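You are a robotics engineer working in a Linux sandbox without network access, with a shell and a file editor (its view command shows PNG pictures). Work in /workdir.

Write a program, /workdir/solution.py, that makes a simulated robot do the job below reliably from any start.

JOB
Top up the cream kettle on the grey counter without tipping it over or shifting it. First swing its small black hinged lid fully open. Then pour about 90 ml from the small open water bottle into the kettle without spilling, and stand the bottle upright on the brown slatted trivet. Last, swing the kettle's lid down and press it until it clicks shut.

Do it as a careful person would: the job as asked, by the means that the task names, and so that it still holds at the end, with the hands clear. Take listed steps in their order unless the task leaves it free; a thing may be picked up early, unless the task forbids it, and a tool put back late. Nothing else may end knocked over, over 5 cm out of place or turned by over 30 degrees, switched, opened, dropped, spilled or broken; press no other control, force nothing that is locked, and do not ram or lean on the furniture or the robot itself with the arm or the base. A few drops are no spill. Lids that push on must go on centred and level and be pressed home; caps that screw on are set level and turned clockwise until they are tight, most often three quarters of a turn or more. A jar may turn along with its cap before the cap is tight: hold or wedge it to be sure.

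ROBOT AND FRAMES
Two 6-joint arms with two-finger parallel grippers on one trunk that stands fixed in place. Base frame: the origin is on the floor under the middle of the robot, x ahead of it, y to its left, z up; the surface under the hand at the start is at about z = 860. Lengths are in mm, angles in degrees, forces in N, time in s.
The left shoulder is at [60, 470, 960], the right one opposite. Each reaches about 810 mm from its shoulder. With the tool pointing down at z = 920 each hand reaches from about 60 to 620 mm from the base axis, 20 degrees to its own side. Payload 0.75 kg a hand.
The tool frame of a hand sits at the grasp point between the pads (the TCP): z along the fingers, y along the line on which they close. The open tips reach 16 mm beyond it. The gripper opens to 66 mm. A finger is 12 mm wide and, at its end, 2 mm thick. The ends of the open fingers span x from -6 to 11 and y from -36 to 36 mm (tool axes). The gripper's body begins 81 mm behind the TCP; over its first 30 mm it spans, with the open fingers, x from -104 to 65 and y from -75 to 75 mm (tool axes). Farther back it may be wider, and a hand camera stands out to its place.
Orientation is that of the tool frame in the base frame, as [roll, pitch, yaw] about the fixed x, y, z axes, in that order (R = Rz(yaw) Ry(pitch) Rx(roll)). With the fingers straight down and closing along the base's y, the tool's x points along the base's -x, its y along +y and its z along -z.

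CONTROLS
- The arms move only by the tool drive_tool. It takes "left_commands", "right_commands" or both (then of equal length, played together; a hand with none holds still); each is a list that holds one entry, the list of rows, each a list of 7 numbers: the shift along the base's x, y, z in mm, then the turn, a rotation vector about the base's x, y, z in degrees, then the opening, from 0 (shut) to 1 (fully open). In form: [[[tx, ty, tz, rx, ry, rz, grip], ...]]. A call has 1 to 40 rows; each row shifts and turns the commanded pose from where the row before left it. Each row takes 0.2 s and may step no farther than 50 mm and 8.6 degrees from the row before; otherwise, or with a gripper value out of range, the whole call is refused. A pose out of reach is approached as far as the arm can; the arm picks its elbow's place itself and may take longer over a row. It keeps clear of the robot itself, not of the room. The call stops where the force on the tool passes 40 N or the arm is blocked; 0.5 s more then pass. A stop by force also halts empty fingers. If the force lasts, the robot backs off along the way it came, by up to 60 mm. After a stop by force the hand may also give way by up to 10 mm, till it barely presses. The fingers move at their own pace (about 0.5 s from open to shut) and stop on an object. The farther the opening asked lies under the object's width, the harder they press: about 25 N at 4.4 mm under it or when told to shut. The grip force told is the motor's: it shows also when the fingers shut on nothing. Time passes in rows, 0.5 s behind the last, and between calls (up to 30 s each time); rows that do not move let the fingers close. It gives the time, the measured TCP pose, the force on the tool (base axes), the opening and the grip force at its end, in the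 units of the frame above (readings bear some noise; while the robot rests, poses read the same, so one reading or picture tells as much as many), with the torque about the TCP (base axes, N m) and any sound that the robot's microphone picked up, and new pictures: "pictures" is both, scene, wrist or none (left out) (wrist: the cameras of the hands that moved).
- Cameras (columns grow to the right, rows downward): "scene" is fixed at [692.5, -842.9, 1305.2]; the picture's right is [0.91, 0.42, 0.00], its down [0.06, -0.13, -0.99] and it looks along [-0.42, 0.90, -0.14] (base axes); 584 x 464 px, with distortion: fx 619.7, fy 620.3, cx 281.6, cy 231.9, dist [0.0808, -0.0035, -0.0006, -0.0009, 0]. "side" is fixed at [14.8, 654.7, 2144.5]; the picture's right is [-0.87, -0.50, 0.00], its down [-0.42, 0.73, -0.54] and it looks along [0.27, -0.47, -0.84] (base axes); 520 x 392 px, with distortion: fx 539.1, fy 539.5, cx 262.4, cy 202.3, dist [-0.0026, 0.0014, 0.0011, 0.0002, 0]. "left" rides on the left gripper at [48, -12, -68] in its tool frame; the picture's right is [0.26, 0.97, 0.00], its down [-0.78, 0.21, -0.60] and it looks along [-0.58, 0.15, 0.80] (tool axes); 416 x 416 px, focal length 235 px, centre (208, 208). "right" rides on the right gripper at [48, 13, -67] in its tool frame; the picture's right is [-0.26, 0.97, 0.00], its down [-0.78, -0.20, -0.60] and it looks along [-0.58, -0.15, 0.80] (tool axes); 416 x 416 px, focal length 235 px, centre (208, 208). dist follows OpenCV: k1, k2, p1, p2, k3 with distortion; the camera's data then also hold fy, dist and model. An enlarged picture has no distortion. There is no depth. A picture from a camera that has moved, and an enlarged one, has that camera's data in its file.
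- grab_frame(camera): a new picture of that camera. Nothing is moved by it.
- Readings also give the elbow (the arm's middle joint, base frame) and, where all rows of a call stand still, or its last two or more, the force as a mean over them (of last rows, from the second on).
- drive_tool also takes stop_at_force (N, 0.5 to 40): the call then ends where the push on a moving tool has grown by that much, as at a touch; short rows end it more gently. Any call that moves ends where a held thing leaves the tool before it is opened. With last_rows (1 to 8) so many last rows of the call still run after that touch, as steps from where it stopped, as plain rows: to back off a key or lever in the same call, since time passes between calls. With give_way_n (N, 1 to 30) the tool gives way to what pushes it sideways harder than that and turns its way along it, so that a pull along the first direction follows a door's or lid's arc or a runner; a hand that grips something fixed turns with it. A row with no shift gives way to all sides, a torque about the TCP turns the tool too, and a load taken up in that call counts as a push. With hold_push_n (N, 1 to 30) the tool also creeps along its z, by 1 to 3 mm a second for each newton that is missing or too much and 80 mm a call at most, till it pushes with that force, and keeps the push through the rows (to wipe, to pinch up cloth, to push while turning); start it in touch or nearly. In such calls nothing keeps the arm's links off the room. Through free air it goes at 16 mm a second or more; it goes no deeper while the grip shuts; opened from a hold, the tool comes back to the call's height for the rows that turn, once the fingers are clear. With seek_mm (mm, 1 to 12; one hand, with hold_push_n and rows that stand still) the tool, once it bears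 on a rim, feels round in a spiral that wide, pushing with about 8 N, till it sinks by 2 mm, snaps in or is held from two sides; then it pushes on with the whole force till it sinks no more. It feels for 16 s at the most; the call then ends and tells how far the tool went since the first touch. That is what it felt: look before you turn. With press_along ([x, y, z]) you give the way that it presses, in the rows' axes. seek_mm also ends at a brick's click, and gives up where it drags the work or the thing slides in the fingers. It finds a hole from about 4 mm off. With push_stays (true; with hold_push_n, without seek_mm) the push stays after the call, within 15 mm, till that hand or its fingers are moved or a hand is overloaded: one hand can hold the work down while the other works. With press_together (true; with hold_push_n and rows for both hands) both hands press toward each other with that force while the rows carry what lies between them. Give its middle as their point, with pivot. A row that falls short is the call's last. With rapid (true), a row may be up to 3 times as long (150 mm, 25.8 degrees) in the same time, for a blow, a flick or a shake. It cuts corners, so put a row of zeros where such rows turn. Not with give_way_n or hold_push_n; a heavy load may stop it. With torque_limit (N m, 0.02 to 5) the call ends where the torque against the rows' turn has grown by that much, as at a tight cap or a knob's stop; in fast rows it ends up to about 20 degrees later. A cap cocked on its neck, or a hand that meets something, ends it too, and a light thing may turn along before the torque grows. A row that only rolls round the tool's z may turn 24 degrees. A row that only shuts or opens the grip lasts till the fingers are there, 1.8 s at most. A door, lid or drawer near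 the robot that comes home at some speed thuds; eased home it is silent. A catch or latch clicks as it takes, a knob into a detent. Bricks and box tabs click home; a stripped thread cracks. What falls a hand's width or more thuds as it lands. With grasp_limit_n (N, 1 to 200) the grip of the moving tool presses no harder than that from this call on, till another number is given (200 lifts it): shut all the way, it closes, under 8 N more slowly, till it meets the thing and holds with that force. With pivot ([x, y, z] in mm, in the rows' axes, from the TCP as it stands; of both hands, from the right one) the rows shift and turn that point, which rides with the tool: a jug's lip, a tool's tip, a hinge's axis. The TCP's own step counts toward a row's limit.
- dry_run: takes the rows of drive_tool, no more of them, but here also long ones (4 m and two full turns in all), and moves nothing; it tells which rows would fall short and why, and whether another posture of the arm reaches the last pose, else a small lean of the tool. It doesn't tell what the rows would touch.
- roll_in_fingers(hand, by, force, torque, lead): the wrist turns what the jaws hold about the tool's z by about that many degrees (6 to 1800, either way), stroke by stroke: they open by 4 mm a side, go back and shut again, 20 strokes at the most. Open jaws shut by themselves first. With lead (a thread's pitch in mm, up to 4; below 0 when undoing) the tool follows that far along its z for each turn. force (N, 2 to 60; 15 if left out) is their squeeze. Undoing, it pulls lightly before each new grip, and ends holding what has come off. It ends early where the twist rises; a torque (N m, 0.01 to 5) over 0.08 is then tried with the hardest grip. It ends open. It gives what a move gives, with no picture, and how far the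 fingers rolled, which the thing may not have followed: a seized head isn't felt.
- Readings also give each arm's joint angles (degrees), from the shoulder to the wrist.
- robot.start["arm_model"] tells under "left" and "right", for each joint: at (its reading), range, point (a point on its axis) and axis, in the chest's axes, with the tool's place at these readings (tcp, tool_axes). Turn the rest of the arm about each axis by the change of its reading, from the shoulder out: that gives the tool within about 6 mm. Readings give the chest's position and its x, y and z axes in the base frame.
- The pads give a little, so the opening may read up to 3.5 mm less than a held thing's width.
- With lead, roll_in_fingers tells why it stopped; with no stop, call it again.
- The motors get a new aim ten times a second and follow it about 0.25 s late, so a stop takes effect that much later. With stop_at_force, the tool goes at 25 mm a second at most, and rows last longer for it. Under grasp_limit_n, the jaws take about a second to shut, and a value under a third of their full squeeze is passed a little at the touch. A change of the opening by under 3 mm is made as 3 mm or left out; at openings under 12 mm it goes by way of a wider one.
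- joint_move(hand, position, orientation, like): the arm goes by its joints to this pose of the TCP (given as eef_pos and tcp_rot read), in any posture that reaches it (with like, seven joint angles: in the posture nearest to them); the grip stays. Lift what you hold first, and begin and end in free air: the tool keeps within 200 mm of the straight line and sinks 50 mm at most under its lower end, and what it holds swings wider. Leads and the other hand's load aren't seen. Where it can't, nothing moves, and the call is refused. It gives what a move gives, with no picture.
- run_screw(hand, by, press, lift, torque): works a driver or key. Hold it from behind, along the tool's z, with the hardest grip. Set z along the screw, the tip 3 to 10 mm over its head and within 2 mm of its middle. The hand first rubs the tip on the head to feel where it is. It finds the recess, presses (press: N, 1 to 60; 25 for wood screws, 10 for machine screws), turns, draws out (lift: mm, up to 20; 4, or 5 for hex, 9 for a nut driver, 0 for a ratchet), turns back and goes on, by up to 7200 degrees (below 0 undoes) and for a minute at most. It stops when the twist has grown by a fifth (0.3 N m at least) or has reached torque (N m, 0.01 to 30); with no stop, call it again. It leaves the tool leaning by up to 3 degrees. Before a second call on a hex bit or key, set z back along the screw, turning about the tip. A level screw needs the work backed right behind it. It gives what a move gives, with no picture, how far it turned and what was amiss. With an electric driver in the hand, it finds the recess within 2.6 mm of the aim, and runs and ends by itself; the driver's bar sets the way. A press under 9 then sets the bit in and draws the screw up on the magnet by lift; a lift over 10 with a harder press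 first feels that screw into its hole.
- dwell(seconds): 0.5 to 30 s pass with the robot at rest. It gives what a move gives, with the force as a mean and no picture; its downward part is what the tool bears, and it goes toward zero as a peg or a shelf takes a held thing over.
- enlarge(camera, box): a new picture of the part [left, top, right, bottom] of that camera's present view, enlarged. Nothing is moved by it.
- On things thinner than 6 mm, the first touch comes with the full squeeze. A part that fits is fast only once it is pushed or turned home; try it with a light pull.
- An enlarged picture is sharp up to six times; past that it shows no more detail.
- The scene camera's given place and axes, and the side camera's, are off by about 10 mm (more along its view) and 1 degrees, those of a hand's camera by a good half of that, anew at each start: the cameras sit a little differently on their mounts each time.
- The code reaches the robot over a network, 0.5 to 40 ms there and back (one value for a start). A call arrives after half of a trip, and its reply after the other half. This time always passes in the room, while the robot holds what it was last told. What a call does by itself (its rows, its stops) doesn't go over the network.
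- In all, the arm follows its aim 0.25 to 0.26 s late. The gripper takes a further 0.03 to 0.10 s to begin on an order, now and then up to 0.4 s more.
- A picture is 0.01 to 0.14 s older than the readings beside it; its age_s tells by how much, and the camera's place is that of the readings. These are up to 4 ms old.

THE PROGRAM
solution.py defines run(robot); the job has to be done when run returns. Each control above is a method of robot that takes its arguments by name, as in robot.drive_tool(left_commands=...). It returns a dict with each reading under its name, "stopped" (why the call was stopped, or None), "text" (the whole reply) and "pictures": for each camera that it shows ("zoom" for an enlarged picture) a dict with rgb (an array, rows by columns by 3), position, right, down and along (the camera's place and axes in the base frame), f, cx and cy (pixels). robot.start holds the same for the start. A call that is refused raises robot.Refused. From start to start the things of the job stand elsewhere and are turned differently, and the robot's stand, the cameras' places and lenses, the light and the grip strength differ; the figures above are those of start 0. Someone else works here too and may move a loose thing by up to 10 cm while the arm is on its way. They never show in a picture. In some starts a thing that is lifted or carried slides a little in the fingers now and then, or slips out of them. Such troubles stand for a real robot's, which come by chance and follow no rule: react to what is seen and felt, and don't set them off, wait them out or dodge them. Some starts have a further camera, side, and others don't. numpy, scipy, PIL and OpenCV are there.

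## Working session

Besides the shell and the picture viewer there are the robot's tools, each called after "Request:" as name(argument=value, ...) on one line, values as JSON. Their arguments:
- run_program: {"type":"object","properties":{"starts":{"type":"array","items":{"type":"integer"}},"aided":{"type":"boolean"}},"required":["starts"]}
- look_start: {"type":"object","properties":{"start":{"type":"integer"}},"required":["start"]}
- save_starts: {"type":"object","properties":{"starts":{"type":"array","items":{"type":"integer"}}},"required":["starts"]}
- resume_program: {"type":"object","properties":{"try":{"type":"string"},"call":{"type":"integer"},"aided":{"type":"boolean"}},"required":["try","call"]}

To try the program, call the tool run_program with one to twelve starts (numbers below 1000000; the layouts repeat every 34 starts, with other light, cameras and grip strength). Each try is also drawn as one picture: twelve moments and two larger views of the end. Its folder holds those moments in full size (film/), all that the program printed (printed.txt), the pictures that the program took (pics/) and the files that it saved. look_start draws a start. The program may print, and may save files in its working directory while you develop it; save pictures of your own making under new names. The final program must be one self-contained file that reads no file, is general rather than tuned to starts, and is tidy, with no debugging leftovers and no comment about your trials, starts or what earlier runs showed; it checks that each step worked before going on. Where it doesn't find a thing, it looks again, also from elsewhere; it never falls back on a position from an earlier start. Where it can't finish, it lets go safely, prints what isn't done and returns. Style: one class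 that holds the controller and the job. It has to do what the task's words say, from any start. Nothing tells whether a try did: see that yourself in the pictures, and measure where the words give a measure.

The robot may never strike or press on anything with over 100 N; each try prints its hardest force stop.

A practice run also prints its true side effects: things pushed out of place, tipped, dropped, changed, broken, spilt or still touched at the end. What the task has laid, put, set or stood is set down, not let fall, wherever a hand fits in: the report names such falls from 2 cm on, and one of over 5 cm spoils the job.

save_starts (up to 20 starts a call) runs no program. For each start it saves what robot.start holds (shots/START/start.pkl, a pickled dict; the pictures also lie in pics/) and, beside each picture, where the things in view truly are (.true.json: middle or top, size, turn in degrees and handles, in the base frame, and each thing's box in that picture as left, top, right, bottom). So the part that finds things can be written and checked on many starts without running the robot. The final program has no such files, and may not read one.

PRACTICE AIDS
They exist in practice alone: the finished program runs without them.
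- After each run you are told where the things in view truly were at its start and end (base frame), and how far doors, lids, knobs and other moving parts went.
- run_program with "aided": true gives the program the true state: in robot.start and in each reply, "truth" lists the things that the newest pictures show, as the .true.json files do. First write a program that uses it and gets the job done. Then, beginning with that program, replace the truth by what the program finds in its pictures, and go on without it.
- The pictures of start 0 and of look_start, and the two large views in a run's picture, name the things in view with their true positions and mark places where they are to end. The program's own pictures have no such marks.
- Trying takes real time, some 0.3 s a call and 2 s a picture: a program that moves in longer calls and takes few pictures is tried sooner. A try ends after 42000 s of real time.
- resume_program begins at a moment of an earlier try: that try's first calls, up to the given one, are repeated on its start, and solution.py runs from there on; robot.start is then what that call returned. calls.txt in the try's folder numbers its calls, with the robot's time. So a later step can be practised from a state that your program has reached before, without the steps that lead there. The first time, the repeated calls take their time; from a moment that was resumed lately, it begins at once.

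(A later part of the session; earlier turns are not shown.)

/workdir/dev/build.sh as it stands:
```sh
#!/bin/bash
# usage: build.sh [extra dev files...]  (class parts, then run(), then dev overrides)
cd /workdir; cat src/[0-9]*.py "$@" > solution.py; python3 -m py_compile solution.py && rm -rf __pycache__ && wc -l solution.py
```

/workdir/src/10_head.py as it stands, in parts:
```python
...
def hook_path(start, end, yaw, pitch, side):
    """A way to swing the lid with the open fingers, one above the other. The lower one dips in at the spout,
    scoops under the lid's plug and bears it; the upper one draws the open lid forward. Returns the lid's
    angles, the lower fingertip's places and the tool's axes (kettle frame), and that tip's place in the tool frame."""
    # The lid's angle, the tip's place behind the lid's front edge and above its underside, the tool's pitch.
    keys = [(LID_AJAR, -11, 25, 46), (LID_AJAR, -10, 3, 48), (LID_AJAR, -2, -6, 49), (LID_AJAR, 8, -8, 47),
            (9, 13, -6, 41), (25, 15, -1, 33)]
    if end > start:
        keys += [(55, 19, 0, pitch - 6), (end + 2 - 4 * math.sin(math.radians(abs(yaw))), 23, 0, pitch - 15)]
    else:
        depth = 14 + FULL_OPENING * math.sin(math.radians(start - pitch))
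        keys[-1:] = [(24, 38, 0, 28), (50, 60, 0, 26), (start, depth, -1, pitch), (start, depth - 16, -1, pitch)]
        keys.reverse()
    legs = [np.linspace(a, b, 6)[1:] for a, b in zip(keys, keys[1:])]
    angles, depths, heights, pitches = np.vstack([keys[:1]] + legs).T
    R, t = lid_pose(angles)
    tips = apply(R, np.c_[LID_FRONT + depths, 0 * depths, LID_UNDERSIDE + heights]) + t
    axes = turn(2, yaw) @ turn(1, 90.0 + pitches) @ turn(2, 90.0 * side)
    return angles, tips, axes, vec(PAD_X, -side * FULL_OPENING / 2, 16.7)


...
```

```bash
cd /workdir; sed -i 's/^A=.*/A=[(-4,d0,k2,k1) for d0 in (14,18) for k2 in ((50,64,0,26),(50,68,0,26),(48,66,0,28),(45,64,0,26)) for k1 in ((24,38,0,28),)]/; s/Pool(4)/Pool(2)/' /tmp/scan.py; timeout 560 python3 /tmp/scan.py
```

```text
(-4, 14, (50, 64, 0, 26), (24, 38, 0, 28))
    stick 60 end 3 3 3 3 3 3 3 3 3 | jam 0 0 0 5 5 0 0 0 0 | fall 22 22 22 26 24 22 21 20 20 |
    stick 70 end 3 3 3 3 3 3 3 3 3 | jam 0 0 0 0 0 0 0 0 0 | fall 16 14 18 22 18 19 17 16 14 |
(-4, 14, (50, 68, 0, 26), (24, 38, 0, 28))
    stick 60 end 3 3 3 3 3 3 3 3 3 | jam 0 0 0 5 0 0 0 0 0 | fall 21 21 22 26 22 21 18 17 19 |
    stick 70 end 3 3 3 3 3 3 3 3 3 | jam 0 0 0 0 0 0 0 0 0 | fall 15 11 13 15 17 17 17 15 12 |
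(-4, 14, (48, 66, 0, 28), (24, 38, 0, 28))
    stick 60 end 3 3 3 3 3 3 3 3 3 | jam 0 0 0 0 0 0 0 0 0 | fall 21 21 22 22 22 21 19 19 20 |
    stick 70 end 3 3 3 3 3 3 3 3 3 | jam 0 0 0 0 0 0 0 0 0 | fall 16 14 15 17 18 18 18 16 14 |
(-4, 14, (45, 64, 0, 26), (24, 38, 0, 28))
    stick 60 end 3 3 3 3 3 3 3 3 3 | jam 0 0 0 0 0 0 0 0 0 | fall 20 21 22 23 22 20 19 17 18 |
    stick 70 end 3 3 3 3 3 3 3 3 3 | jam 0 0 0 0 0 0 0 0 0 | fall 17 15 16 18 19 19 18 17 15 |
(-4, 18, (50, 64, 0, 26), (24, 38, 0, 28))
    stick 60 end 3 3 3 3 3 3 3 3 3 | jam 0 0 0 5 5 0 0 0 0 | fall 22 22 22 26 24 22 21 20 20 |
    stick 70 end 3 3 3 3 3 3 3 3 3 | jam 0 0 0 0 0 0 0 0 0 | fall 16 14 18 22 18 18 17 15 14 |
(-4, 18, (50, 68, 0, 26), (24, 38, 0, 28))
    stick 60 end 3 3 3 3 3 3 3 3 3 | jam 0 0 0 5 0 0 0 0 0 | fall 21 21 22 26 22 21 18 17 19 |
    stick 70 end 3 3 3 3 3 3 3 3 3 | jam 0 0 0 0 0 0 0 0 0 | fall 14 11 13 15 17 17 16 14 12 |
(-4, 18, (48, 66, 0, 28), (24, 38, 0, 28))
    stick 60 end 3 3 3 3 3 3 3 3 3 | jam 0 0 0 0 0 0 0 0 0 | fall 21 21 22 22 22 21 19 19 20 |
    stick 70 end 3 3 3 3 3 3 3 3 3 | jam 0 0 0 0 0 0 0 0 0 | fall 16 13 15 16 18 18 17 15 14 |
(-4, 18, (45, 64, 0, 26), (24, 38, 0, 28))
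    stick 60 end 3 3 3 3 3 3 3 3 3 | jam 0 0 0 0 0 0 0 0 0 | fall 20 21 22 23 22 20 19 17 18 |
    stick 70 end 3 3 3 3 3 3 3 3 3 | jam 0 0 0 0 0 0 0 0 0 | fall 17 15 16 18 19 19 18 16 15 |
```

```bash
cd /workdir; python3 - <<'E'
p='src/10_head.py'; s=open(p).read()
a="(50, 60, 0, 26), (start, depth, -1, pitch), (start, depth - 16, -1, pitch)]"
assert a in s
s=s.replace(a,"(46, 66, 0, 27), (start, depth, -4, pitch), (start, depth - 16, -4, pitch)]")
open(p,'w').write(s)
E
sed 's/for n in range(34)/for n in (5,11,20,30)/' /tmp/hk.py > /tmp/hk4.py; python3 /tmp/hk4.py src; timeout 400 python3 dev/hook2d.py | tail -6; dev/build.sh dev/dbg.py dev/x14.py
```

```text
5 [ 532. -242.    6.] pinch  999 hook   35 n 70 HOOK r yaw   0 | pinch  999 hook   37 n 68 HOOK r yaw   0
11 [ 485. -219.   17.] pinch  999 hook   35 n 71 HOOK r yaw   0 | pinch  999 hook   36 n 72 HOOK r yaw   0
20 [ 602. -180.   18.] pinch  999 hook   46 n 72 HOOK r yaw   0 | pinch  999 hook   72 n 27 HOOK r yaw   8
30 [ 542. -264.   -4.] pinch  999 hook   35 n 69 HOOK r yaw   0 | pinch  999 hook   37 n 64 HOOK r yaw   0
82 pitch 30 stick 50 end 3 3 3 3 3 3 3 3 3 | jam 0 1 0 5 5 0 0 0 0 | fall 23 23 22 26 23 23 23 23 23 | spout 1 3 6 6 2 -2 -5 -4 -1 | upper 8 12 13 31 26 5 3 5 8 |
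82 pitch 30 stick 78 end 3 3 3 3 3 3 3 3 3 | jam 0 1 0 0 0 0 0 0 0 | fall 13 9 12 15 16 16 12 9 7 | spout 1 3 6 6 2 -2 -5 -4 -1 | upper 8 12 13 12 9 5 3 5 8 |
82 pitch 36 stick 50 end 3 3 3 3 3 3 3 3 3 | jam 0 1 0 5 5 0 0 0 0 | fall 23 23 22 26 23 23 23 23 23 | spout 1 3 6 6 2 -2 -5 -4 -1 | upper 8 12 13 31 26 5 3 5 8 |
82 pitch 36 stick 78 end 3 3 3 3 3 3 3 3 3 | jam 0 1 0 0 0 0 0 0 0 | fall 16 12 15 17 19 18 16 14 12 | spout 1 3 6 6 2 -2 -5 -4 -1 | upper 8 12 13 12 9 5 3 5 8 |
82 pitch 42 stick 50 end 3 3 3 3 3 3 3 3 3 | jam 0 1 0 5 5 0 0 0 0 | fall 23 23 22 26 23 23 23 23 23 | spout 1 3 6 6 2 -2 -5 -4 -1 | upper 8 12 13 31 26 5 3 5 8 |
82 pitch 42 stick 78 end 3 3 3 3 3 3 3 3 3 | jam 0 1 0 0 0 0 0 0 0 | fall 17 14 16 19 21 20 18 16 14 | spout 1 3 6 6 2 -2 -5 -4 -1 | upper 8 12 13 12 9 5 3 5 8 |
2151 solution.py
```

Request:
run_program(starts=[277,283,54,64], aided=true)

```text
start 277: the program ran to its end; ended at 482 s after 304 calls; force stops 0; side effects: none; picture: runs/037_start277/film.png
truly, at the start (base frame, mm): kettle lid middle [532.0, -242.0, 1059.0], turned to -0.0 degrees (shut 0.0, open 82.0); small water bottle middle [475.0, 46.0, 964.0], turned 9.0 degrees; kettle middle [560.0, -240.0, 958.0], turned 6.0 degrees; metal trivet middle [334.0, 282.0, 864.0], turned 147.0 degrees; paper cup middle [410.0, 500.0, 890.0], turned 0.0 degrees; bottle cap middle [550.0, 635.0, 1159.0], turned -10.0 degrees; plastic beaker middle [550.0, 635.0, 1145.0], turned 5.0 degrees; tall water bottle middle [550.0, 635.0, 1006.0], turned -10.0 degrees; bottle cap middle [585.0, 750.0, 1174.0], turned -40.0 degrees; washing machine power button middle [309.0, 522.0, 760.0], slid to -0.0 (shut 0.0, open 2.0); washing machine start button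 middle [309.0, 417.0, 760.0], slid to -0.0 (shut 0.0, open 2.0); kettle switch middle [595.0, -333.0, 882.0], turned to -0.0 degrees (shut 0.0, open 14.0); coffee cup middle [576.0, -660.0, 888.0], turned -110.0 degrees; washing machine program dial middle [301.0, 677.0, 776.0], turned to -0.0 degrees (shut 0.0, open 315.0); grey-capped bottle middle [585.0, 750.0, 1014.0], turned -40.0 degrees; left hot plate heat dial middle [653.0, -485.0, 903.0], turned to 210.0 degrees (shut 210.0, open 0.0)
truly, at the end (base frame, mm): kettle lid middle [580.0, -236.0, 1116.0], turned to 81.7 degrees (shut 0.0, open 82.0); small water bottle middle [475.0, 46.0, 964.0], turned 9.0 degrees; kettle middle [559.0, -239.0, 958.0], turned 6.0 degrees; metal trivet middle [334.0, 282.0, 864.0], turned 147.0 degrees; paper cup middle [410.0, 500.0, 890.0], turned 0.0 degrees; bottle cap middle [550.0, 635.0, 1159.0], turned -10.0 degrees; plastic beaker middle [550.0, 635.0, 1145.0], turned 5.0 degrees; kettle switch middle [593.0, -333.0, 882.0], turned to 0.0 degrees (shut 0.0, open 14.0); tall water bottle middle [550.0, 635.0, 1006.0], turned -10.0 degrees; washing machine power button middle [309.0, 522.0, 760.0], slid to -0.0 (shut 0.0, open 2.0); bottle cap middle [585.0, 750.0, 1174.0], turned -40.0 degrees; tea tin lid middle [825.0, -50.0, 979.0], turned -90.0 degrees; washing machine program dial middle [301.0, 677.0, 776.0], turned to -0.0 degrees (shut 0.0, open 315.0); grey-capped bottle middle [585.0, 750.0, 1014.0], turned -40.0 degrees; kettle base middle [816.0, -246.0, 871.0], turned 60.0 degrees
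truly, parts that move: kettle lid turns from 0 (shut) to 82 (open) degrees: -0 at the start, -0 to 82 on the way, 81.7 at the end; washing machine power button slides from 0 (shut) to 2 (open) mm: -0 at the start, -0 to -0 on the way, -0 at the end; washing machine start button slides from 0 (shut) to 2 (open) mm: -0 at the start, -0 to -0 on the way, -0 at the end; kettle switch turns from 0 (shut) to 14 (open) degrees: -0 at the start, -0 to -0 on the way, 0 at the end; washing machine program dial turns from 0 (shut) to 315 (open) degrees: -0 at the start, -0 to -0 on the way, -0 at the end; left hot plate heat dial turns from 210 (shut) to 0 (open) degrees: 210 at the start, 210 to 210 on the way, 210 at the end; near wall cupboard door turns from 0 (shut) to 100 (open) degrees: 0 at the start, 0 to 0 on the way, 0 at the end; wide glazed door handle turns from 0 (shut) to 35 (open) degrees: -0 at the start, -0 to -0 on the way, -0 at the end
Done: about 90 ml poured, bottle on the trivet, lid shut.

start 283: the program ran to its end; ended at 431 s after 273 calls; force stops 0; side effects: none; picture: runs/037_start283/film.png
truly, at the start (base frame, mm): kettle lid middle [485.0, -219.0, 1059.0], turned to -0.0 degrees (shut 0.0, open 82.0); small water bottle middle [464.0, 23.0, 964.0], turned 106.0 degrees; kettle middle [512.0, -212.0, 958.0], turned 17.0 degrees; metal trivet middle [336.0, 199.0, 864.0], turned 115.0 degrees; paper cup middle [410.0, 600.0, 890.0], turned 0.0 degrees; bottle cap middle [550.0, 735.0, 1159.0], turned -10.0 degrees; plastic beaker middle [550.0, 735.0, 1145.0], turned 5.0 degrees; coffee cup middle [576.0, -560.0, 888.0], turned -110.0 degrees; washing machine start button middle [309.0, 517.0, 760.0], slid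 to -0.0 (shut 0.0, open 2.0); tall water bottle middle [550.0, 735.0, 1006.0], turned -10.0 degrees; kettle switch middle [563.0, -298.0, 882.0], turned to -0.0 degrees (shut 0.0, open 14.0); coffee pot middle [539.0, -722.0, 918.0], turned -110.0 degrees; washing machine power button middle [309.0, 622.0, 760.0], slid to -0.0 (shut 0.0, open 2.0); bottle cap middle [600.0, 330.0, 867.0], turned 0.0 degrees; left hot plate heat dial middle [653.0, -385.0, 903.0], turned to 210.0 degrees (shut 210.0, open 0.0)
truly, at the end (base frame, mm): kettle lid middle [530.0, -212.0, 1116.0], turned to 81.7 degrees (shut 0.0, open 82.0); small water bottle middle [464.0, 23.0, 964.0], turned 106.0 degrees; kettle middle [509.0, -218.0, 958.0], turned 14.0 degrees; metal trivet middle [336.0, 199.0, 864.0], turned 115.0 degrees; paper cup middle [410.0, 600.0, 890.0], turned 0.0 degrees; kettle switch middle [555.0, -306.0, 882.0], turned to 0.0 degrees (shut 0.0, open 14.0); bottle cap middle [550.0, 735.0, 1159.0], turned -10.0 degrees; plastic beaker middle [550.0, 735.0, 1145.0], turned 5.0 degrees; tall water bottle middle [550.0, 735.0, 1006.0], turned -10.0 degrees; washing machine power button middle [309.0, 622.0, 760.0], slid to -0.0 (shut 0.0, open 2.0); bottle cap middle [600.0, 330.0, 867.0], turned 0.0 degrees
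truly, parts that move: kettle lid turns from 0 (shut) to 82 (open) degrees: -0 at the start, -0 to 82 on the way, 81.7 at the end; washing machine start button slides from 0 (shut) to 2 (open) mm: -0 at the start, -0 to -0 on the way, -0 at the end; kettle switch turns from 0 (shut) to 14 (open) degrees: -0 at the start, -0 to -0 on the way, 0 at the end; washing machine power button slides from 0 (shut) to 2 (open) mm: -0 at the start, -0 to -0 on the way, -0 at the end; left hot plate heat dial turns from 210 (shut) to 0 (open) degrees: 210 at the start, 210 to 210 on the way, 210 at the end; right hot plate heat dial turns from 210 (shut) to 0 (open) degrees: 210 at the start, 210 to 210 on the way, 210 at the end
Done: about 90 ml poured, bottle on the trivet, lid shut.

start 54: the program ran to its end; ended at 322 s after 222 calls; force stops 0; side effects: none; picture: runs/037_start54/film.png
truly, at the start (base frame, mm): kettle lid middle [602.0, -180.0, 1059.0], turned to -0.0 degrees (shut 0.0, open 82.0); small water bottle middle [625.0, 3.0, 964.0], turned 108.0 degrees; kettle middle [629.0, -172.0, 958.0], turned 18.0 degrees; metal trivet middle [544.0, 217.0, 864.0], turned 34.0 degrees; paper cup middle [510.0, 500.0, 890.0], turned 0.0 degrees; bottle cap middle [650.0, 635.0, 1159.0], turned -10.0 degrees; plastic beaker middle [650.0, 635.0, 1145.0], turned 5.0 degrees; washing machine power button middle [409.0, 522.0, 760.0], slid to -0.0 (shut 0.0, open 2.0); washing machine start button middle [409.0, 417.0, 760.0], slid to -0.0 (shut 0.0, open 2.0); tall water bottle middle [650.0, 635.0, 1006.0], turned -10.0 degrees; washing machine program dial middle [401.0, 677.0, 776.0], turned to -0.0 degrees (shut 0.0, open 315.0)
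truly, at the end (base frame, mm): kettle lid middle [640.0, -161.0, 1116.0], turned to 81.8 degrees (shut 0.0, open 82.0); small water bottle middle [625.0, 3.0, 964.0], turned 108.0 degrees; kettle middle [620.0, -170.0, 958.0], turned 23.0 degrees; metal trivet middle [544.0, 217.0, 864.0], turned 34.0 degrees; paper cup middle [510.0, 500.0, 890.0], turned 0.0 degrees; bottle cap middle [650.0, 635.0, 1159.0], turned -10.0 degrees; plastic beaker middle [650.0, 635.0, 1145.0], turned 5.0 degrees; tall water bottle middle [650.0, 635.0, 1006.0], turned -10.0 degrees
truly, parts that move: kettle lid turns from 0 (shut) to 82 (open) degrees: -0 at the start, -0 to 82 on the way, 81.8 at the end; washing machine power button slides from 0 (shut) to 2 (open) mm: -0 at the start, -0 to -0 on the way, -0 at the end; washing machine start button slides from 0 (shut) to 2 (open) mm: -0 at the start, -0 to -0 on the way, -0 at the end; washing machine program dial turns from 0 (shut) to 315 (open) degrees: -0 at the start, -0 to -0 on the way, -0 at the end; left hot plate heat dial turns from 210 (shut) to 0 (open) degrees: 210 at the start, 210 to 210 on the way, 210 at the end; kettle switch turns from 0 (shut) to 14 (open) degrees: -0 at the start, -0 to -0 on the way, -0 at the end; right hot plate heat dial turns from 210 (shut) to 0 (open) degrees: 210 at the start, 210 to 210 on the way, 210 at the end
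Stopped: no hand can swing the lid. Not done: pouring and standing the bottle on the trivet; shutting the lid.

start 64: the program ran to its end; ended at 436 s after 269 calls; force stops 0; side effects: none; picture: runs/037_start64/film.png
truly, at the start (base frame, mm): kettle lid middle [542.0, -264.0, 1059.0], turned to -0.0 degrees (shut 0.0, open 82.0); small water bottle middle [524.0, 69.0, 964.0], turned 79.0 degrees; kettle middle [570.0, -266.0, 958.0], turned -4.0 degrees; metal trivet middle [467.0, 252.0, 864.0], turned -37.0 degrees; paper cup middle [460.0, 550.0, 890.0], turned 0.0 degrees; bottle cap middle [600.0, 685.0, 1159.0], turned -10.0 degrees; plastic beaker middle [600.0, 685.0, 1145.0], turned 5.0 degrees; washing machine start button middle [359.0, 467.0, 760.0], slid to -0.0 (shut 0.0, open 2.0); tall water bottle middle [600.0, 685.0, 1006.0], turned -10.0 degrees; kettle switch middle [588.0, -364.0, 882.0], turned to -0.0 degrees (shut 0.0, open 14.0); washing machine power button middle [359.0, 572.0, 760.0], slid to -0.0 (shut 0.0, open 2.0); coffee cup middle [626.0, -610.0, 888.0], turned -110.0 degrees
truly, at the end (base frame, mm): kettle lid middle [592.0, -267.0, 1116.0], turned to 81.7 degrees (shut 0.0, open 82.0); small water bottle middle [524.0, 69.0, 964.0], turned 79.0 degrees; kettle middle [571.0, -266.0, 958.0], turned -4.0 degrees; metal trivet middle [467.0, 252.0, 864.0], turned -37.0 degrees; paper cup middle [460.0, 550.0, 890.0], turned 0.0 degrees; kettle switch middle [589.0, -364.0, 882.0], turned to 0.0 degrees (shut 0.0, open 14.0); bottle cap middle [600.0, 685.0, 1159.0], turned -10.0 degrees; plastic beaker middle [600.0, 685.0, 1145.0], turned 5.0 degrees; left hot plate heat dial middle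 [703.0, -435.0, 903.0], turned to 210.0 degrees (shut 210.0, open 0.0); tall water bottle middle [600.0, 685.0, 1006.0], turned -10.0 degrees
truly, parts that move: kettle lid turns from 0 (shut) to 82 (open) degrees: -0 at the start, -0 to 82 on the way, 81.7 at the end; washing machine start button slides from 0 (shut) to 2 (open) mm: -0 at the start, -0 to -0 on the way, -0 at the end; kettle switch turns from 0 (shut) to 14 (open) degrees: -0 at the start, -0 to -0 on the way, 0 at the end; washing machine power button slides from 0 (shut) to 2 (open) mm: -0 at the start, -0 to -0 on the way, -0 at the end; left hot plate heat dial turns from 210 (shut) to 0 (open) degrees: 210 at the start, 210 to 210 on the way, 210 at the end; right hot plate heat dial turns from 210 (shut) to 0 (open) degrees: 210 at the start, 210 to 210 on the way, 210 at the end; washing machine program dial turns from 0 (shut) to 315 (open) degrees: -0 at the start, -0 to -0 on the way, -0 at the end; pale wall cupboard door turns from 0 (shut) to 100 (open) degrees: 0 at the start, 0 to 0 on the way, 0 at the end
Done: about 90 ml poured, bottle on the trivet, lid shut.
```

```bash
cd /workdir; for s in 277 283 54 64; do echo == $s; grep "WORKED\|AFTER\|STOP\|NONE\|FAILED\|WITHDRAW" runs/037_start$s/dev.txt | cut -c1-170; done; tail -20 runs/037_start54/dev.txt
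```

```text
== 277
[91 131 5m] WORKED open 35 off [0. 0. 0.] err [-1.6  2.3  2.3] TRUE lid 82.0 kshift [0. 0. 0.] tilt 1
[112 170 6m] WORKED shut 40 off [ 3. -3.  2.] err [0.4 0.3 2.5] TRUE lid 2.9 kshift [-1.  0.  0.] tilt 0
[114 172 6m] AFTER TRUE lid 2.9 kshift [-1.  0.  0.] tilt 0
[129 198 7m] WORKED open 35 off [ 3. -3.  2.] err [-0.7  1.5  1.3] TRUE lid 82.0 kshift [2. 0. 0.] tilt 2
[131 200 7m] AFTER TRUE lid 81.7 kshift [-1.  0.  0.] tilt 0
[142 213 7m] WORKED shut 5 off [ 0.  0. -3.] err [ 0.6  0.7 -1.5] TRUE lid 81.7 kshift [-1.  0.  0.] tilt 0
[144 215 7m] WORKED shut 10 off [ 0.  0. -3.] err [-0.5  0.2  9.5] TRUE lid 67.9 kshift [-1.  0.  0.] tilt 0
[147 226 8m] WORKED shut 40 off [ 0.  0. -3.] err [ 0.2 -0.2  0.1] TRUE lid 2.9 kshift [-1.  0.  0.] tilt 0
[149 228 8m] AFTER TRUE lid 2.9 kshift [-1.  0.  0.] tilt 0
[162 245 8m] WORKED open 15 off [ 0.  0. -3.] err [-0.1 -0.4  3. ] TRUE lid 2.9 kshift [-1.  0.  0.] tilt 0
[164 248 8m] WORKED open 20 off [ 0.  0. -3.] err [-0.3  0.5  1.4] TRUE lid 7.5 kshift [-1.  0.  0.] tilt 0
[166 254 8m] WORKED open 35 off [ 0.  0. -3.] err [-0.4  0.8  1.4] TRUE lid 82.0 kshift [0. 0. 0.] tilt 1
[168 256 9m] AFTER TRUE lid 81.7 kshift [-1.  1.  0.] tilt 0
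[183 285 9m] WORKED shut 40 off [-3.  3. -2.] err [-0.6 -0.3  0.5] TRUE lid 2.9 kshift [-1.  1.  0.] tilt 0
[185 287 10m] AFTER TRUE lid 2.9 kshift [-1.  1.  0.] tilt 0
[196 308 10m] WORKED open 35 off [-3.  3. -2.] err [-1.   2.8  2.8] TRUE lid 82.0 kshift [-1.  1.  0.] tilt 0
[198 311 10m] AFTER TRUE lid 81.8 kshift [-1.  1.  0.] tilt 0
[212 337 11m] WORKED shut 40 off [3. 3. 3.] err [-0.1 -0.7  0.6] TRUE lid 2.9 kshift [-1.  1.  0.] tilt 0
[214 339 11m] AFTER TRUE lid 2.9 kshift [-1.  1.  0.] tilt 0
[226 362 12m] WORKED open 35 off [3. 3. 3.] err [-0.8  1.4  1.1] TRUE lid 82.0 kshift [2. 1. 0.] tilt 2
[228 364 12m] AFTER TRUE lid 81.7 kshift [-1.  1.  0.] tilt 0
[243 390 13m] WORKED shut 40 off [ 3. -3. -2.] err [-0.2  0.2  1.4] TRUE lid 2.9 kshift [-1.  1.  0.] tilt 0
[245 392 13m] AFTER TRUE lid 2.9 kshift [-1.  1.  0.] tilt 0
[264 421 14m] WORKED open 35 off [ 3. -3. -2.] err [-0.7  2.2  3.9] TRUE lid 82.0 kshift [2. 1. 0.] tilt 2
[266 423 14m] AFTER TRUE lid 81.7 kshift [-1.  1.  0.] tilt 0
[284 452 15m] WORKED shut 40 off [0. 0. 4.] err [ 0.2  1.4 -0.2] TRUE lid 2.9 kshift [-1.  1.  0.] tilt 0
[286 454 15m] AFTER TRUE lid 2.9 kshift [-1.  1.  0.] tilt 0
[302 480 16m] WORKED open 35 off [0. 0. 4.] err [-1.1  0.3 -0.4] TRUE lid 82.0 kshift [1. 1. 0.] tilt 1
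[304 482 16m] AFTER TRUE lid 81.7 kshift [-1.  1.  0.] tilt 0
== 283
[96 138 5m] WORKED open 35 off [0. 0. 0.] err [-0.7  0.8  0.5] TRUE lid 82.0 kshift [0. 0. 0.] tilt 1
[111 167 6m] WORKED shut 40 off [ 3. -3.  2.] err [-1.8  0.4 -0.2] TRUE lid 2.9 kshift [-1.  0.  0.] tilt 0
[113 169 6m] AFTER TRUE lid 2.9 kshift [-1.  0.  0.] tilt 0
[128 192 6m] WORKED open 35 off [ 3. -3.  2.] err [-0.8  1.3 -0.2] TRUE lid 82.0 kshift [2. 0. 0.] tilt 1
[130 194 7m] AFTER TRUE lid 81.7 kshift [-1.  0.  0.] tilt 0
[144 208 7m] WORKED shut 5 off [ 0.  0. -3.] err [ 0.6 -0.8 -0.2] TRUE lid 81.7 kshift [-1.  0.  0.] tilt 0
[146 211 7m] WORKED shut 10 off [ 0.  0. -3.] err [-2.3  2.  11.1] TRUE lid 70.2 kshift [-1.  0.  0.] tilt 0
[149 221 7m] WORKED shut 40 off [ 0.  0. -3.] err [-1.6  1.6 -0.4] TRUE lid 2.9 kshift [-1.  0.  0.] tilt 0
[151 223 7m] AFTER TRUE lid 2.9 kshift [-1.  0.  0.] tilt 0
[159 234 8m] WORKED open 15 off [ 0.  0. -3.] err [-1.1  0.3  3.8] TRUE lid 2.9 kshift [-1.  0.  0.] tilt 0
[161 236 8m] WORKED open 20 off [ 0.  0. -3.] err [ 0.3  0.4 -0.9] TRUE lid 5.6 kshift [-1.  0.  0.] tilt 0
[163 243 8m] WORKED open 35 off [ 0.  0. -3.] err [-0.1 -0.4  0.6] TRUE lid 82.0 kshift [1. 1. 0.] tilt 1
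[165 245 8m] AFTER TRUE lid 81.7 kshift [-1.  0.  0.] tilt 0
[174 265 9m] WORKED shut 40 off [-3.  3. -2.] err [-1.6  0.8 -3.3] TRUE lid 2.9 kshift [0. 0. 0.] tilt 0
[176 267 9m] AFTER TRUE lid 2.9 kshift [0. 0. 0.] tilt 0
[193 293 10m] WORKED open 35 off [-3.  3. -2.] err [-0.1  0.5  3.1] TRUE lid 82.0 kshift [0. 0. 0.] tilt 0
[195 295 10m] AFTER TRUE lid 81.8 kshift [0. 0. 0.] tilt 0
[207 317 11m] WORKED shut 40 off [3. 3. 3.] err [-0.9 -0.1  0.3] TRUE lid 2.9 kshift [0. 0. 0.] tilt 0
[209 319 11m] AFTER TRUE lid 2.9 kshift [0. 0. 0.] tilt 0
[219 338 11m] WORKED open 35 off [3. 3. 3.] err [-0.   0.7 -0.5] TRUE lid 82.0 kshift [2. 0. 0.] tilt 2
[221 340 11m] AFTER TRUE lid 81.7 kshift [0. 0. 0.] tilt 0
[231 360 12m] WORKED shut 40 off [ 3. -3. -2.] err [0.6 0.4 1.4] TRUE lid 2.9 kshift [-3.4 -4.6 -3. ] tilt 0
[233 362 12m] AFTER TRUE lid 2.9 kshift [-3.4 -4.6 -3. ] tilt 0
[244 383 13m] WORKED open 35 off [ 3. -3. -2.] err [-0.8  1.4  1.9] TRUE lid 82.0 kshift [-1.4 -3.6 -3. ] tilt 2
[246 385 13m] AFTER TRUE lid 81.7 kshift [-3.4 -4.6 -3. ] tilt 0
[255 405 13m] WORKED shut 40 off [0. 0. 4.] err [-0.  -0.1  0.6] TRUE lid 2.9 kshift [-3.4 -4.6 -3. ] tilt 0
[257 407 13m] AFTER TRUE lid 2.9 kshift [-3.4 -4.6 -3. ] tilt 0
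[271 429 14m] WORKED open 35 off [0. 0. 4.] err [-1.7  2.5  2.1] TRUE lid 82.0 kshift [-2.4 -4.6 -3. ] tilt 1
[273 431 14m] AFTER TRUE lid 81.7 kshift [-3.4 -4.6 -3. ] tilt 0
== 54
[104 146 5m] WORKED open 35 off [0. 0. 0.] err [-1.1  0.6  1.8] TRUE lid 82.0 kshift [ 0. -1.  0.] tilt 0
[123 178 6m] WORKED shut 40 off [ 3. -3.  2.] err [-0.6  0.6  1.9] TRUE lid 2.9 kshift [-1. -1.  0.] tilt 0
[125 180 6m] AFTER TRUE lid 2.9 kshift [-1. -1.  0.] tilt 0
[134 199 7m] WORKED open 35 off [ 3. -3.  2.] err [-0.8  1.6 -0.2] TRUE lid 82.0 kshift [1. 0. 0.] tilt 1
[136 201 7m] AFTER TRUE lid 81.7 kshift [-1. -1.  0.] tilt 0
[147 213 7m] WORKED shut 5 off [ 0.  0. -3.] err [ 1.2 -0.1  0.2] TRUE lid 81.7 kshift [-1. -1.  0.] tilt 0
[149 216 7m] WORKED shut 10 off [ 0.  0. -3.] err [-0.1  0.3 11.5] TRUE lid 72.7 kshift [-1. -1.  0.] tilt 0
[152 226 8m] WORKED shut 40 off [ 0.  0. -3.] err [-0.6  0.9  1.1] TRUE lid 2.9 kshift [-1.1  0.5 -1. ] tilt 0
[154 228 8m] AFTER TRUE lid 2.9 kshift [-1.1  0.5 -1. ] tilt 0
[168 243 8m] WORKED open 15 off [ 0.  0. -3.] err [-0.7  1.3  6.4] TRUE lid 2.9 kshift [-1.1  0.5 -1. ] tilt 0
[170 246 8m] WORKED open 20 off [ 0.  0. -3.] err [0.8 0.9 0.9] TRUE lid 5.9 kshift [-1.1  0.5 -1. ] tilt 0
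[172 252 8m] WORKED open 35 off [ 0.  0. -3.] err [-0.2  0.3 -0.7] TRUE lid 82.0 kshift [-0.1  0.5 -1. ] tilt 0
[174 254 9m] AFTER TRUE lid 81.7 kshift [-1.1  0.5 -1. ] tilt 0
[190 280 9m] WORKED shut 40 off [-3.  3. -2.] err [-0.   2.1 -0.5] TRUE lid 6.4 kshift [-8.1 -0.3  5. ] tilt 0
[192 282 9m] AFTER TRUE lid 2.9 kshift [-8.1 -0.3  5. ] tilt 0
[208 307 10m] WORKED open 35 off [-3.  3. -2.] err [-0.3  0.9 -0.2] TRUE lid 82.0 kshift [-8.1 -0.3  5. ] tilt 0
[210 309 10m] AFTER TRUE lid 81.8 kshift [-8.1 -0.3  5. ] tilt 0
[215 314 10m] sight FAILED
[216 316 11m] close_in NONE
[217 316 11m] AFTER TRUE lid 81.8 kshift [-8.1 -0.3  5. ] tilt 0
[217 316 11m] WITHDRAW Traceback (most recent call last):
    hand = self.swing_lid(end, []); self.call('grab_frame', camera=hand); self.say('AFTER', self.truth())
== 64
[91 136 5m] WORKED open 35 off [0. 0. 0.] err [-1.2  2.  -1.5] TRUE lid 82.0 kshift [ 1.  -0.5  1. ] tilt 1
[111 168 6m] WORKED shut 40 off [ 3. -3.  2.] err [-0.7  0.6  1. ] TRUE lid 2.8 kshift [-0.  -0.5  1. ] tilt 0
[113 170 6m] AFTER TRUE lid 2.8 kshift [-0.  -0.5  1. ] tilt 0
[128 194 7m] WORKED open 35 off [ 3. -3.  2.] err [-1.4  3.5  1.2] TRUE lid 82.0 kshift [ 3.  -0.5  1. ] tilt 1
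[130 196 7m] AFTER TRUE lid 81.7 kshift [-0.  -0.5  1. ] tilt 0
[140 208 7m] WORKED shut 5 off [ 0.  0. -3.] err [ 0.2 -0.4 -0.5] TRUE lid 81.7 kshift [-0.  -0.5  1. ] tilt 0
[142 210 7m] WORKED shut 10 off [ 0.  0. -3.] err [-1.8  0.3 10.8] TRUE lid 70.1 kshift [-0.  -0.5  1. ] tilt 0
[145 221 7m] WORKED shut 40 off [ 0.  0. -3.] err [-0.8  0.3  1.1] TRUE lid 2.8 kshift [-0.  -0.5  1. ] tilt 0
[147 223 7m] AFTER TRUE lid 2.8 kshift [-0.  -0.5  1. ] tilt 0
[159 238 8m] WORKED open 15 off [ 0.  0. -3.] err [1.  0.  3.4] TRUE lid 2.8 kshift [-0.  -0.5  1. ] tilt 0
[161 240 8m] WORKED open 20 off [ 0.  0. -3.] err [-0.6  2.  -0.5] TRUE lid 5.9 kshift [-0.  -0.5  1. ] tilt 0
[163 247 8m] WORKED open 35 off [ 0.  0. -3.] err [-0.1  2.2 -0.3] TRUE lid 82.0 kshift [ 2.  -0.5  1. ] tilt 1
[165 249 8m] AFTER TRUE lid 81.7 kshift [-0.  -0.5  1. ] tilt 0
[174 270 9m] WORKED shut 40 off [-3.  3. -2.] err [-1.1 -0.1  1.2] TRUE lid 2.8 kshift [0. 0. 0.] tilt 0
[176 272 9m] AFTER TRUE lid 2.8 kshift [0. 0. 0.] tilt 0
[185 291 10m] WORKED open 35 off [-3.  3. -2.] err [0.1 1.2 2.4] TRUE lid 82.0 kshift [1. 0. 0.] tilt 0
[187 293 10m] AFTER TRUE lid 81.9 kshift [0. 0. 0.] tilt 0
[196 313 10m] WORKED shut 40 off [3. 3. 3.] err [-0.9  1.3  1.2] TRUE lid 2.8 kshift [1. 0. 0.] tilt 0
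[198 315 11m] AFTER TRUE lid 2.8 kshift [1. 0. 0.] tilt 0
[211 337 11m] WORKED open 35 off [3. 3. 3.] err [-0.6  1.8 -2. ] TRUE lid 82.0 kshift [3. 0. 0.] tilt 1
[213 339 11m] AFTER TRUE lid 81.7 kshift [1. 0. 0.] tilt 0
[225 362 12m] WORKED shut 40 off [ 3. -3. -2.] err [-1.7  1.   4.7] TRUE lid 2.8 kshift [1. 0. 0.] tilt 0
[227 364 12m] AFTER TRUE lid 2.8 kshift [1. 0. 0.] tilt 0
[241 387 13m] WORKED open 35 off [ 3. -3. -2.] err [-1.   2.5 -2. ] TRUE lid 82.0 kshift [3. 0. 0.] tilt 1
[243 389 13m] AFTER TRUE lid 81.7 kshift [ 1.  -0.5  1. ] tilt 0
[252 408 14m] WORKED shut 40 off [0. 0. 4.] err [-0.7  0.7 -0.5] TRUE lid 2.8 kshift [ 1.  -0.5  1. ] tilt 0
[254 410 14m] AFTER TRUE lid 2.8 kshift [ 1.  -0.5  1. ] tilt 0
[267 433 14m] WORKED open 35 off [0. 0. 4.] err [-0.7  0.9 -0.3] TRUE lid 82.0 kshift [ 2.  -0.5  1. ] tilt 1
[269 436 14m] AFTER TRUE lid 81.7 kshift [1. 0. 0.] tilt 0
[215 314 10m] sight FAILED
[216 316 11m] close_in NONE
[216 316 11m] hook_lid right [ 0.9  0.1 -0.5] -33.00 1 F [16.8, 11.0, 6.1] T [0.06, -0.31, -0.03] op 66.0 gf 0.1
[217 316 11m] AFTER TRUE lid 81.8 kshift [-8.1 -0.3  5. ] tilt 0
[217 316 11m] WITHDRAW Traceback (most recent call last):
  File "solution.py", line 1986, in run
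    step()
    ~~~~^^
  File "solution.py", line 2135, in top_up
    self.cycle(LID_OPEN + 1)
    ~~~~~~~~~~^^^^^^^^^^^^^^
  File "solution.py", line 2128, in cycle
    hand = self.swing_lid(end, []); self.call('grab_frame', camera=hand); self.say('AFTER', self.truth())
  File "solution.py", line 2056, in f
    try: r = getattr(KettleJob, name)(self, *a, **k)
             ~~~~~~~~~~~~~~~~~~~~~~~~^^^^^^^^^^^^^^^
  File "solution.py", line 1536, in swing_lid
    raise Trouble("no hand can swing the lid")
<run_path>.Trouble: no hand can swing the lid
```

```bash
cd /workdir; grep -c "WORKED shut 40" runs/037_start*/dev.txt; sed -n '/^\[17[5-9]/,/^\[217/p' runs/037_start54/dev.txt | cut -c1-200 | head -30; ls runs/037_start54 runs/037_start54/pics | tail -25; cat dev/off.py; ls runs | tail -8
```

```text
runs/037_start277/dev.txt:6
runs/037_start283/dev.txt:6
runs/037_start54/dev.txt:3
runs/037_start64/dev.txt:6
[177 258 9m]  rec r k q0.80/58 mis 3 pre [ 0.  1. -0.] ('err', array([2.2, 4.2, 0.8])) 
[180 260 9m]  rec r k q0.62/49 mis 3 pre [1. 1. 0.] ('err', array([2.2, 4.3, 0.8])) 
[180 260 9m] close_in [0.6 0.6 0.3]
[190 280 9m] WORKED shut 40 off [-3.  3. -2.] err [-0.   2.1 -0.5] TRUE lid 6.4 kshift [-8.1 -0.3  5. ] tilt 0
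[191 282 9m] hook_lid right [ 0.9  0.1 -0.5] -33.00 1 F [16.9, 9.9, 6.0] T [0.14, -0.3, -0.04] op 66.0 gf 0.0
[192 282 9m] AFTER TRUE lid 2.9 kshift [-8.1 -0.3  5. ] tilt 0
[196 286 10m]  rec r k q0.73/108 mis 57 pre [-8.  1. -0.] ('err', array([ 9.2,  5.1, -5.2])) 
[198 288 10m]  rec r k q0.71/105 mis 43 pre [-7. -0. -0.] ('err', array([ 9.1,  5.1, -5.2])) 
[198 288 10m] close_in [-6.9 -0.8 -0.2]
[208 307 10m] WORKED open 35 off [-3.  3. -2.] err [-0.3  0.9 -0.2] TRUE lid 82.0 kshift [-8.1 -0.3  5. ] tilt 0
[209 309 10m] hook_lid right [ 0.7  0.  -0.7] -33.00 1 F [16.6, 10.4, 1.5] T [0.14, -0.11, 0.3] op 66.0 gf 0.1
[210 309 10m] AFTER TRUE lid 81.8 kshift [-8.1 -0.3  5. ] tilt 0
[213 312 10m]  rec r k q0.73/62 mis 159 pre [-8.  1.  0.] ('err', array([ 9.2,  5.1, -5.2])) 
[215 314 10m] sight FAILED
[216 316 11m] close_in NONE
[216 316 11m] hook_lid right [ 0.9  0.1 -0.5] -33.00 1 F [16.8, 11.0, 6.1] T [0.06, -0.31, -0.03] op 66.0 gf 0.1
[217 316 11m] AFTER TRUE lid 81.8 kshift [-8.1 -0.3  5. ] tilt 0
204_right.png
206_right.json
206_right.png
209_right.json
209_right.png
212_right.json
212_right.png
223_right.json
223_right.png
226_right.json
226_right.png
230_right.json
230_right.png
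232_right.json
232_right.png
243_right.json
243_right.png
245_right.json
245_right.png
248_right.json
248_right.png
250_right.json
250_right.png
252_right.json
252_right.png
"""offline helpers: load solution namespace and logs"""
import pickle, sys, glob, json, os, numpy as np, cv2
np.set_printoptions(suppress=True, linewidth=200, precision=2)
exec(''.join(open(f).read() for f in sorted(glob.glob('/workdir/src/[0-9]*.py'))))
class FakeRobot:
    class Refused(Exception): pass
    def __init__(s, n): s.start = pickle.load(open(f'/workdir/shots/{n}/start.pkl', 'rb'))
def truth_of(n):
    T = {}
    for f in glob.glob(f'/workdir/shots/{n}/pics/*.true.json'):
        for t in json.load(open(f))['things']: T[t['name']] = t
    return T
def places_of(T):
    return vec(*T['kettle lid']['centre'][:2], T['kettle']['yaw']) if abs(T['kettle lid']['now']) < 1 else vec(*(np.array(T['kettle lid']['pivot']) - 58 * direction(T['kettle']['yaw']))[:2], T['kettle']['yaw']), vec(*T['small water bottle']['centre'][:2], 0), vec(*T['metal trivet']['centre'][:2], T['metal trivet']['yaw'])
def view_of(e):
    v = dict(e['view']); v['rgb'] = e['pic']['rgb']; v['images'] = feature_images(v['rgb']); v['blurred'] = {}; v['free'] = np.ones(v['rgb'].shape[:2], np.float32)
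    axes, eye = e['mount']; y = e['op'] / 2
    for side in (1, -1):
        corners = np.array([(x, side * (y + out), z) for x, out, z in ((-4, -1.5, 18), (9.5, -1.5, 18), (9.5, 4, 18), (-25, 2, -45), (-25, 30, -45), (24, 2, -45), (24, 30, -45))])
        cv2.fillConvexPoly(v['free'], cv2.convexHull(np.round(pixels(v, (corners - eye) @ axes)).astype(np.int32)), 0.0)
    return v
def draw(v, model, R, t, s=2, im=None, col=(0, 255, 0), gain=1.0):
    if im is None: im = cv2.resize(np.clip(v['rgb'][..., ::-1] * gain, 0, 255).astype(np.uint8), None, fx=s, fy=s, interpolation=cv2.INTER_CUBIC)
    X, uv, n, k = outline_in_view(v, model, R, t)
    for p in uv: cv2.circle(im, tuple(int(round(x)) for x in (p * s - .5) * 8), 8, col, -1, cv2.LINE_AA, 3)
    return im
036_start277
036_start283
036_start52
036_start54
037_start277
037_start283
037_start54
037_start64
```

```bash
cd /workdir; sed -n 290,320p src/20_shapes.py; sed -n 1,80p src/30_ctl.py
```

```text
    camera's frame. Refraction adds other arcs, so the near and the far half of the rim both count."""
    smooth = cv2.GaussianBlur(np.sqrt(np.asarray(view["rgb"], np.float32).mean(2) + 10), (0, 0), 0.9)
    gy, gx = np.gradient(smooth)
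    tensor = cv2.GaussianBlur(np.dstack([gx * gx, gx * gy, gy * gy]), (0, 0), 1.0)
    up = view["axes"][2]
    across = unit(np.cross(up, t))
    halves = []
    for side in (1, -1):
        angles = np.radians(np.linspace(18, 162, 50))[:, None]
        rim = WATER_RADIUS * (np.cos(angles) * across + side * np.sin(angles) * np.cross(up, across))
        uv = pixels(view, t + LEVELS[:, None, None] * R[:, 2] + rim)
        u, v = np.moveaxis(unit(np.gradient(uv, axis=1)), -1, 0)
        xx, xy, yy = np.moveaxis(sample(tensor, uv), -1, 0)
        aligned = ((xx - yy) * (v * v - u * u) - 4 * xy * u * v) / (xx + yy + 2 * np.median(xx + yy) + 0.002)
        halves.append((aligned * in_picture(view, uv)).mean(1))
    return np.mean(halves, 0) + np.min(halves, 0)


def agreed_level(profiles):
    """The water level that the views' scores agree on, or None while it isn't plain."""
    if len(profiles) < 3:
        return None
    profiles = np.array(profiles)
    total = maximum_filter1d(profiles, 7, axis=1).mean(0)
    near = np.abs(LEVELS - LEVELS[total.argmax()]) < 2.6
    heights, peaks = profiles[:, near].max(1), LEVELS[near][profiles[:, near].argmax(1)]
    rival = total[np.abs(LEVELS - LEVELS[total.argmax()]) > 4].max()
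    if (heights > 0.3).sum() < 2 or total.max() < rival + 0.36 / len(profiles):
        return None
    return float(np.average(peaks, weights=np.maximum(heights, 0) ** 2))


class KettleJob:
    """The controller for both arms, and the job."""

    def __init__(self, robot):
        self.robot = robot
        self.reading = dict(robot.start)
        self.random = np.random.default_rng(0)
        self.shoulder, self.command, self.mount, self.lens = {}, {}, {}, {}
        for hand in HANDS:
            self.shoulder[hand] = np.add(robot.start["chest position"], robot.start["arm_model"][hand]["point"][1])
            self.command[hand] = self.motor_angles(hand)
            p, R = self.read_pose(hand)
            picture = robot.start["pictures"][hand]
            axes = Rotation.from_matrix(np.c_[picture["right"], picture["down"], picture["along"]]).as_matrix()
            self.mount[hand] = (R.T @ axes, R.T @ (picture["position"] - p))
            self.lens[hand] = (len(picture["rgb"]), picture["f"], vec(picture["cx"], picture["cy"]))
        self.home = dict(self.command)
        self.opening = {hand: FULL_OPENING for hand in HANDS}
        self.lag_trim = {hand: np.zeros((2, 6)) for hand in HANDS}
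        self.calibration = {hand: np.zeros(14) for hand in HANDS}
        self.sightings, self.places, self.current = [], [], {}
        self.visited = {hand: [] for hand in HANDS}
        self.kettle = self.bottle = self.trivet = None      # x, y and yaw on the counter
        self.lid = 0.0                                      # its angle; None while that is in doubt
        self.held = None                                    # hand, and the bottle's pose in its tool frame
        self.water = []                                     # millilitres in the bottle, at each measuring
        self.tilts = []                                     # of the bottle, at each helping
        self.overview = None                                # the latest view of the counter
        self.heard = ""

    # ------------------------------------------------------------ readings

    def call(self, name, **arguments):
        """Calls a control and notes its readings. A move or a rest that is broken off counts as stopped."""
        try:
            reply = getattr(self.robot, name)(**arguments)
        except self.robot.Refused as refusal:
            if name not in ("drive_tool", "dwell"):
                raise
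            reply = dict(self.robot.dwell(seconds=0.5), stopped=str(refusal))
        self.reading.update(reply)
        self.heard += " ".join(line for line in reply["text"].splitlines() if line.startswith("heard"))
        return reply

    def read_pose(self, hand):
        R = Rotation.from_euler("xyz", self.reading[hand + "_tcp_rot"], degrees=True).as_matrix()
        return np.array(self.reading[hand + "_eef_pos"], float), R

    def motor_angles(self, hand):
        """The joint readings, refined by the more finely read tool pose."""
        q = np.delete(self.reading[hand + "_joint angles"], 2) * JOINT_SIGN[hand]
        p, R = self.read_pose(hand)
        trial_p, trial_R = forward(self.shoulder[hand], q + np.vstack([np.zeros(6), 0.1 * np.eye(6)]))[:2]
        error = np.c_[(p - trial_p) / 0.3, to_rotvec(R @ transpose(trial_R)) / 0.1]
        J = (error[0] - error[1:]).T / 0.1
        return q + np.linalg.solve(J.T @ J + np.eye(6) / 0.1 ** 2, J.T @ error[0])

    def payload(self, hand):
        return 0.17 if self.held and self.held[0] == hand else 0.0

    def joint_error(self, hand, q):
        """True joint angles less the motors' readings: fixed offsets, and yield under load."""
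        values = self.calibration[hand]
        return values[:6] + np.r_[0, values[6:11]] * gravity_load(q, self.payload(hand))

    def angles(self, hand):
        q = self.motor_angles(hand)
        return q + self.joint_error(hand, q)

    def pose(self, hand):
        return forward(self.shoulder[hand], self.angles(hand))[:2]

    def solve(self, hand, p, R, branch=None):
        return inverse(self.shoulder[hand], p, R, np.sign(self.angles(hand)[4]) if branch is None else branch)

    @staticmethod
    def standing(place, height=0.0):
        return turn(2, place[2]), vec(place[0], place[1], COUNTER_Z + height)
```

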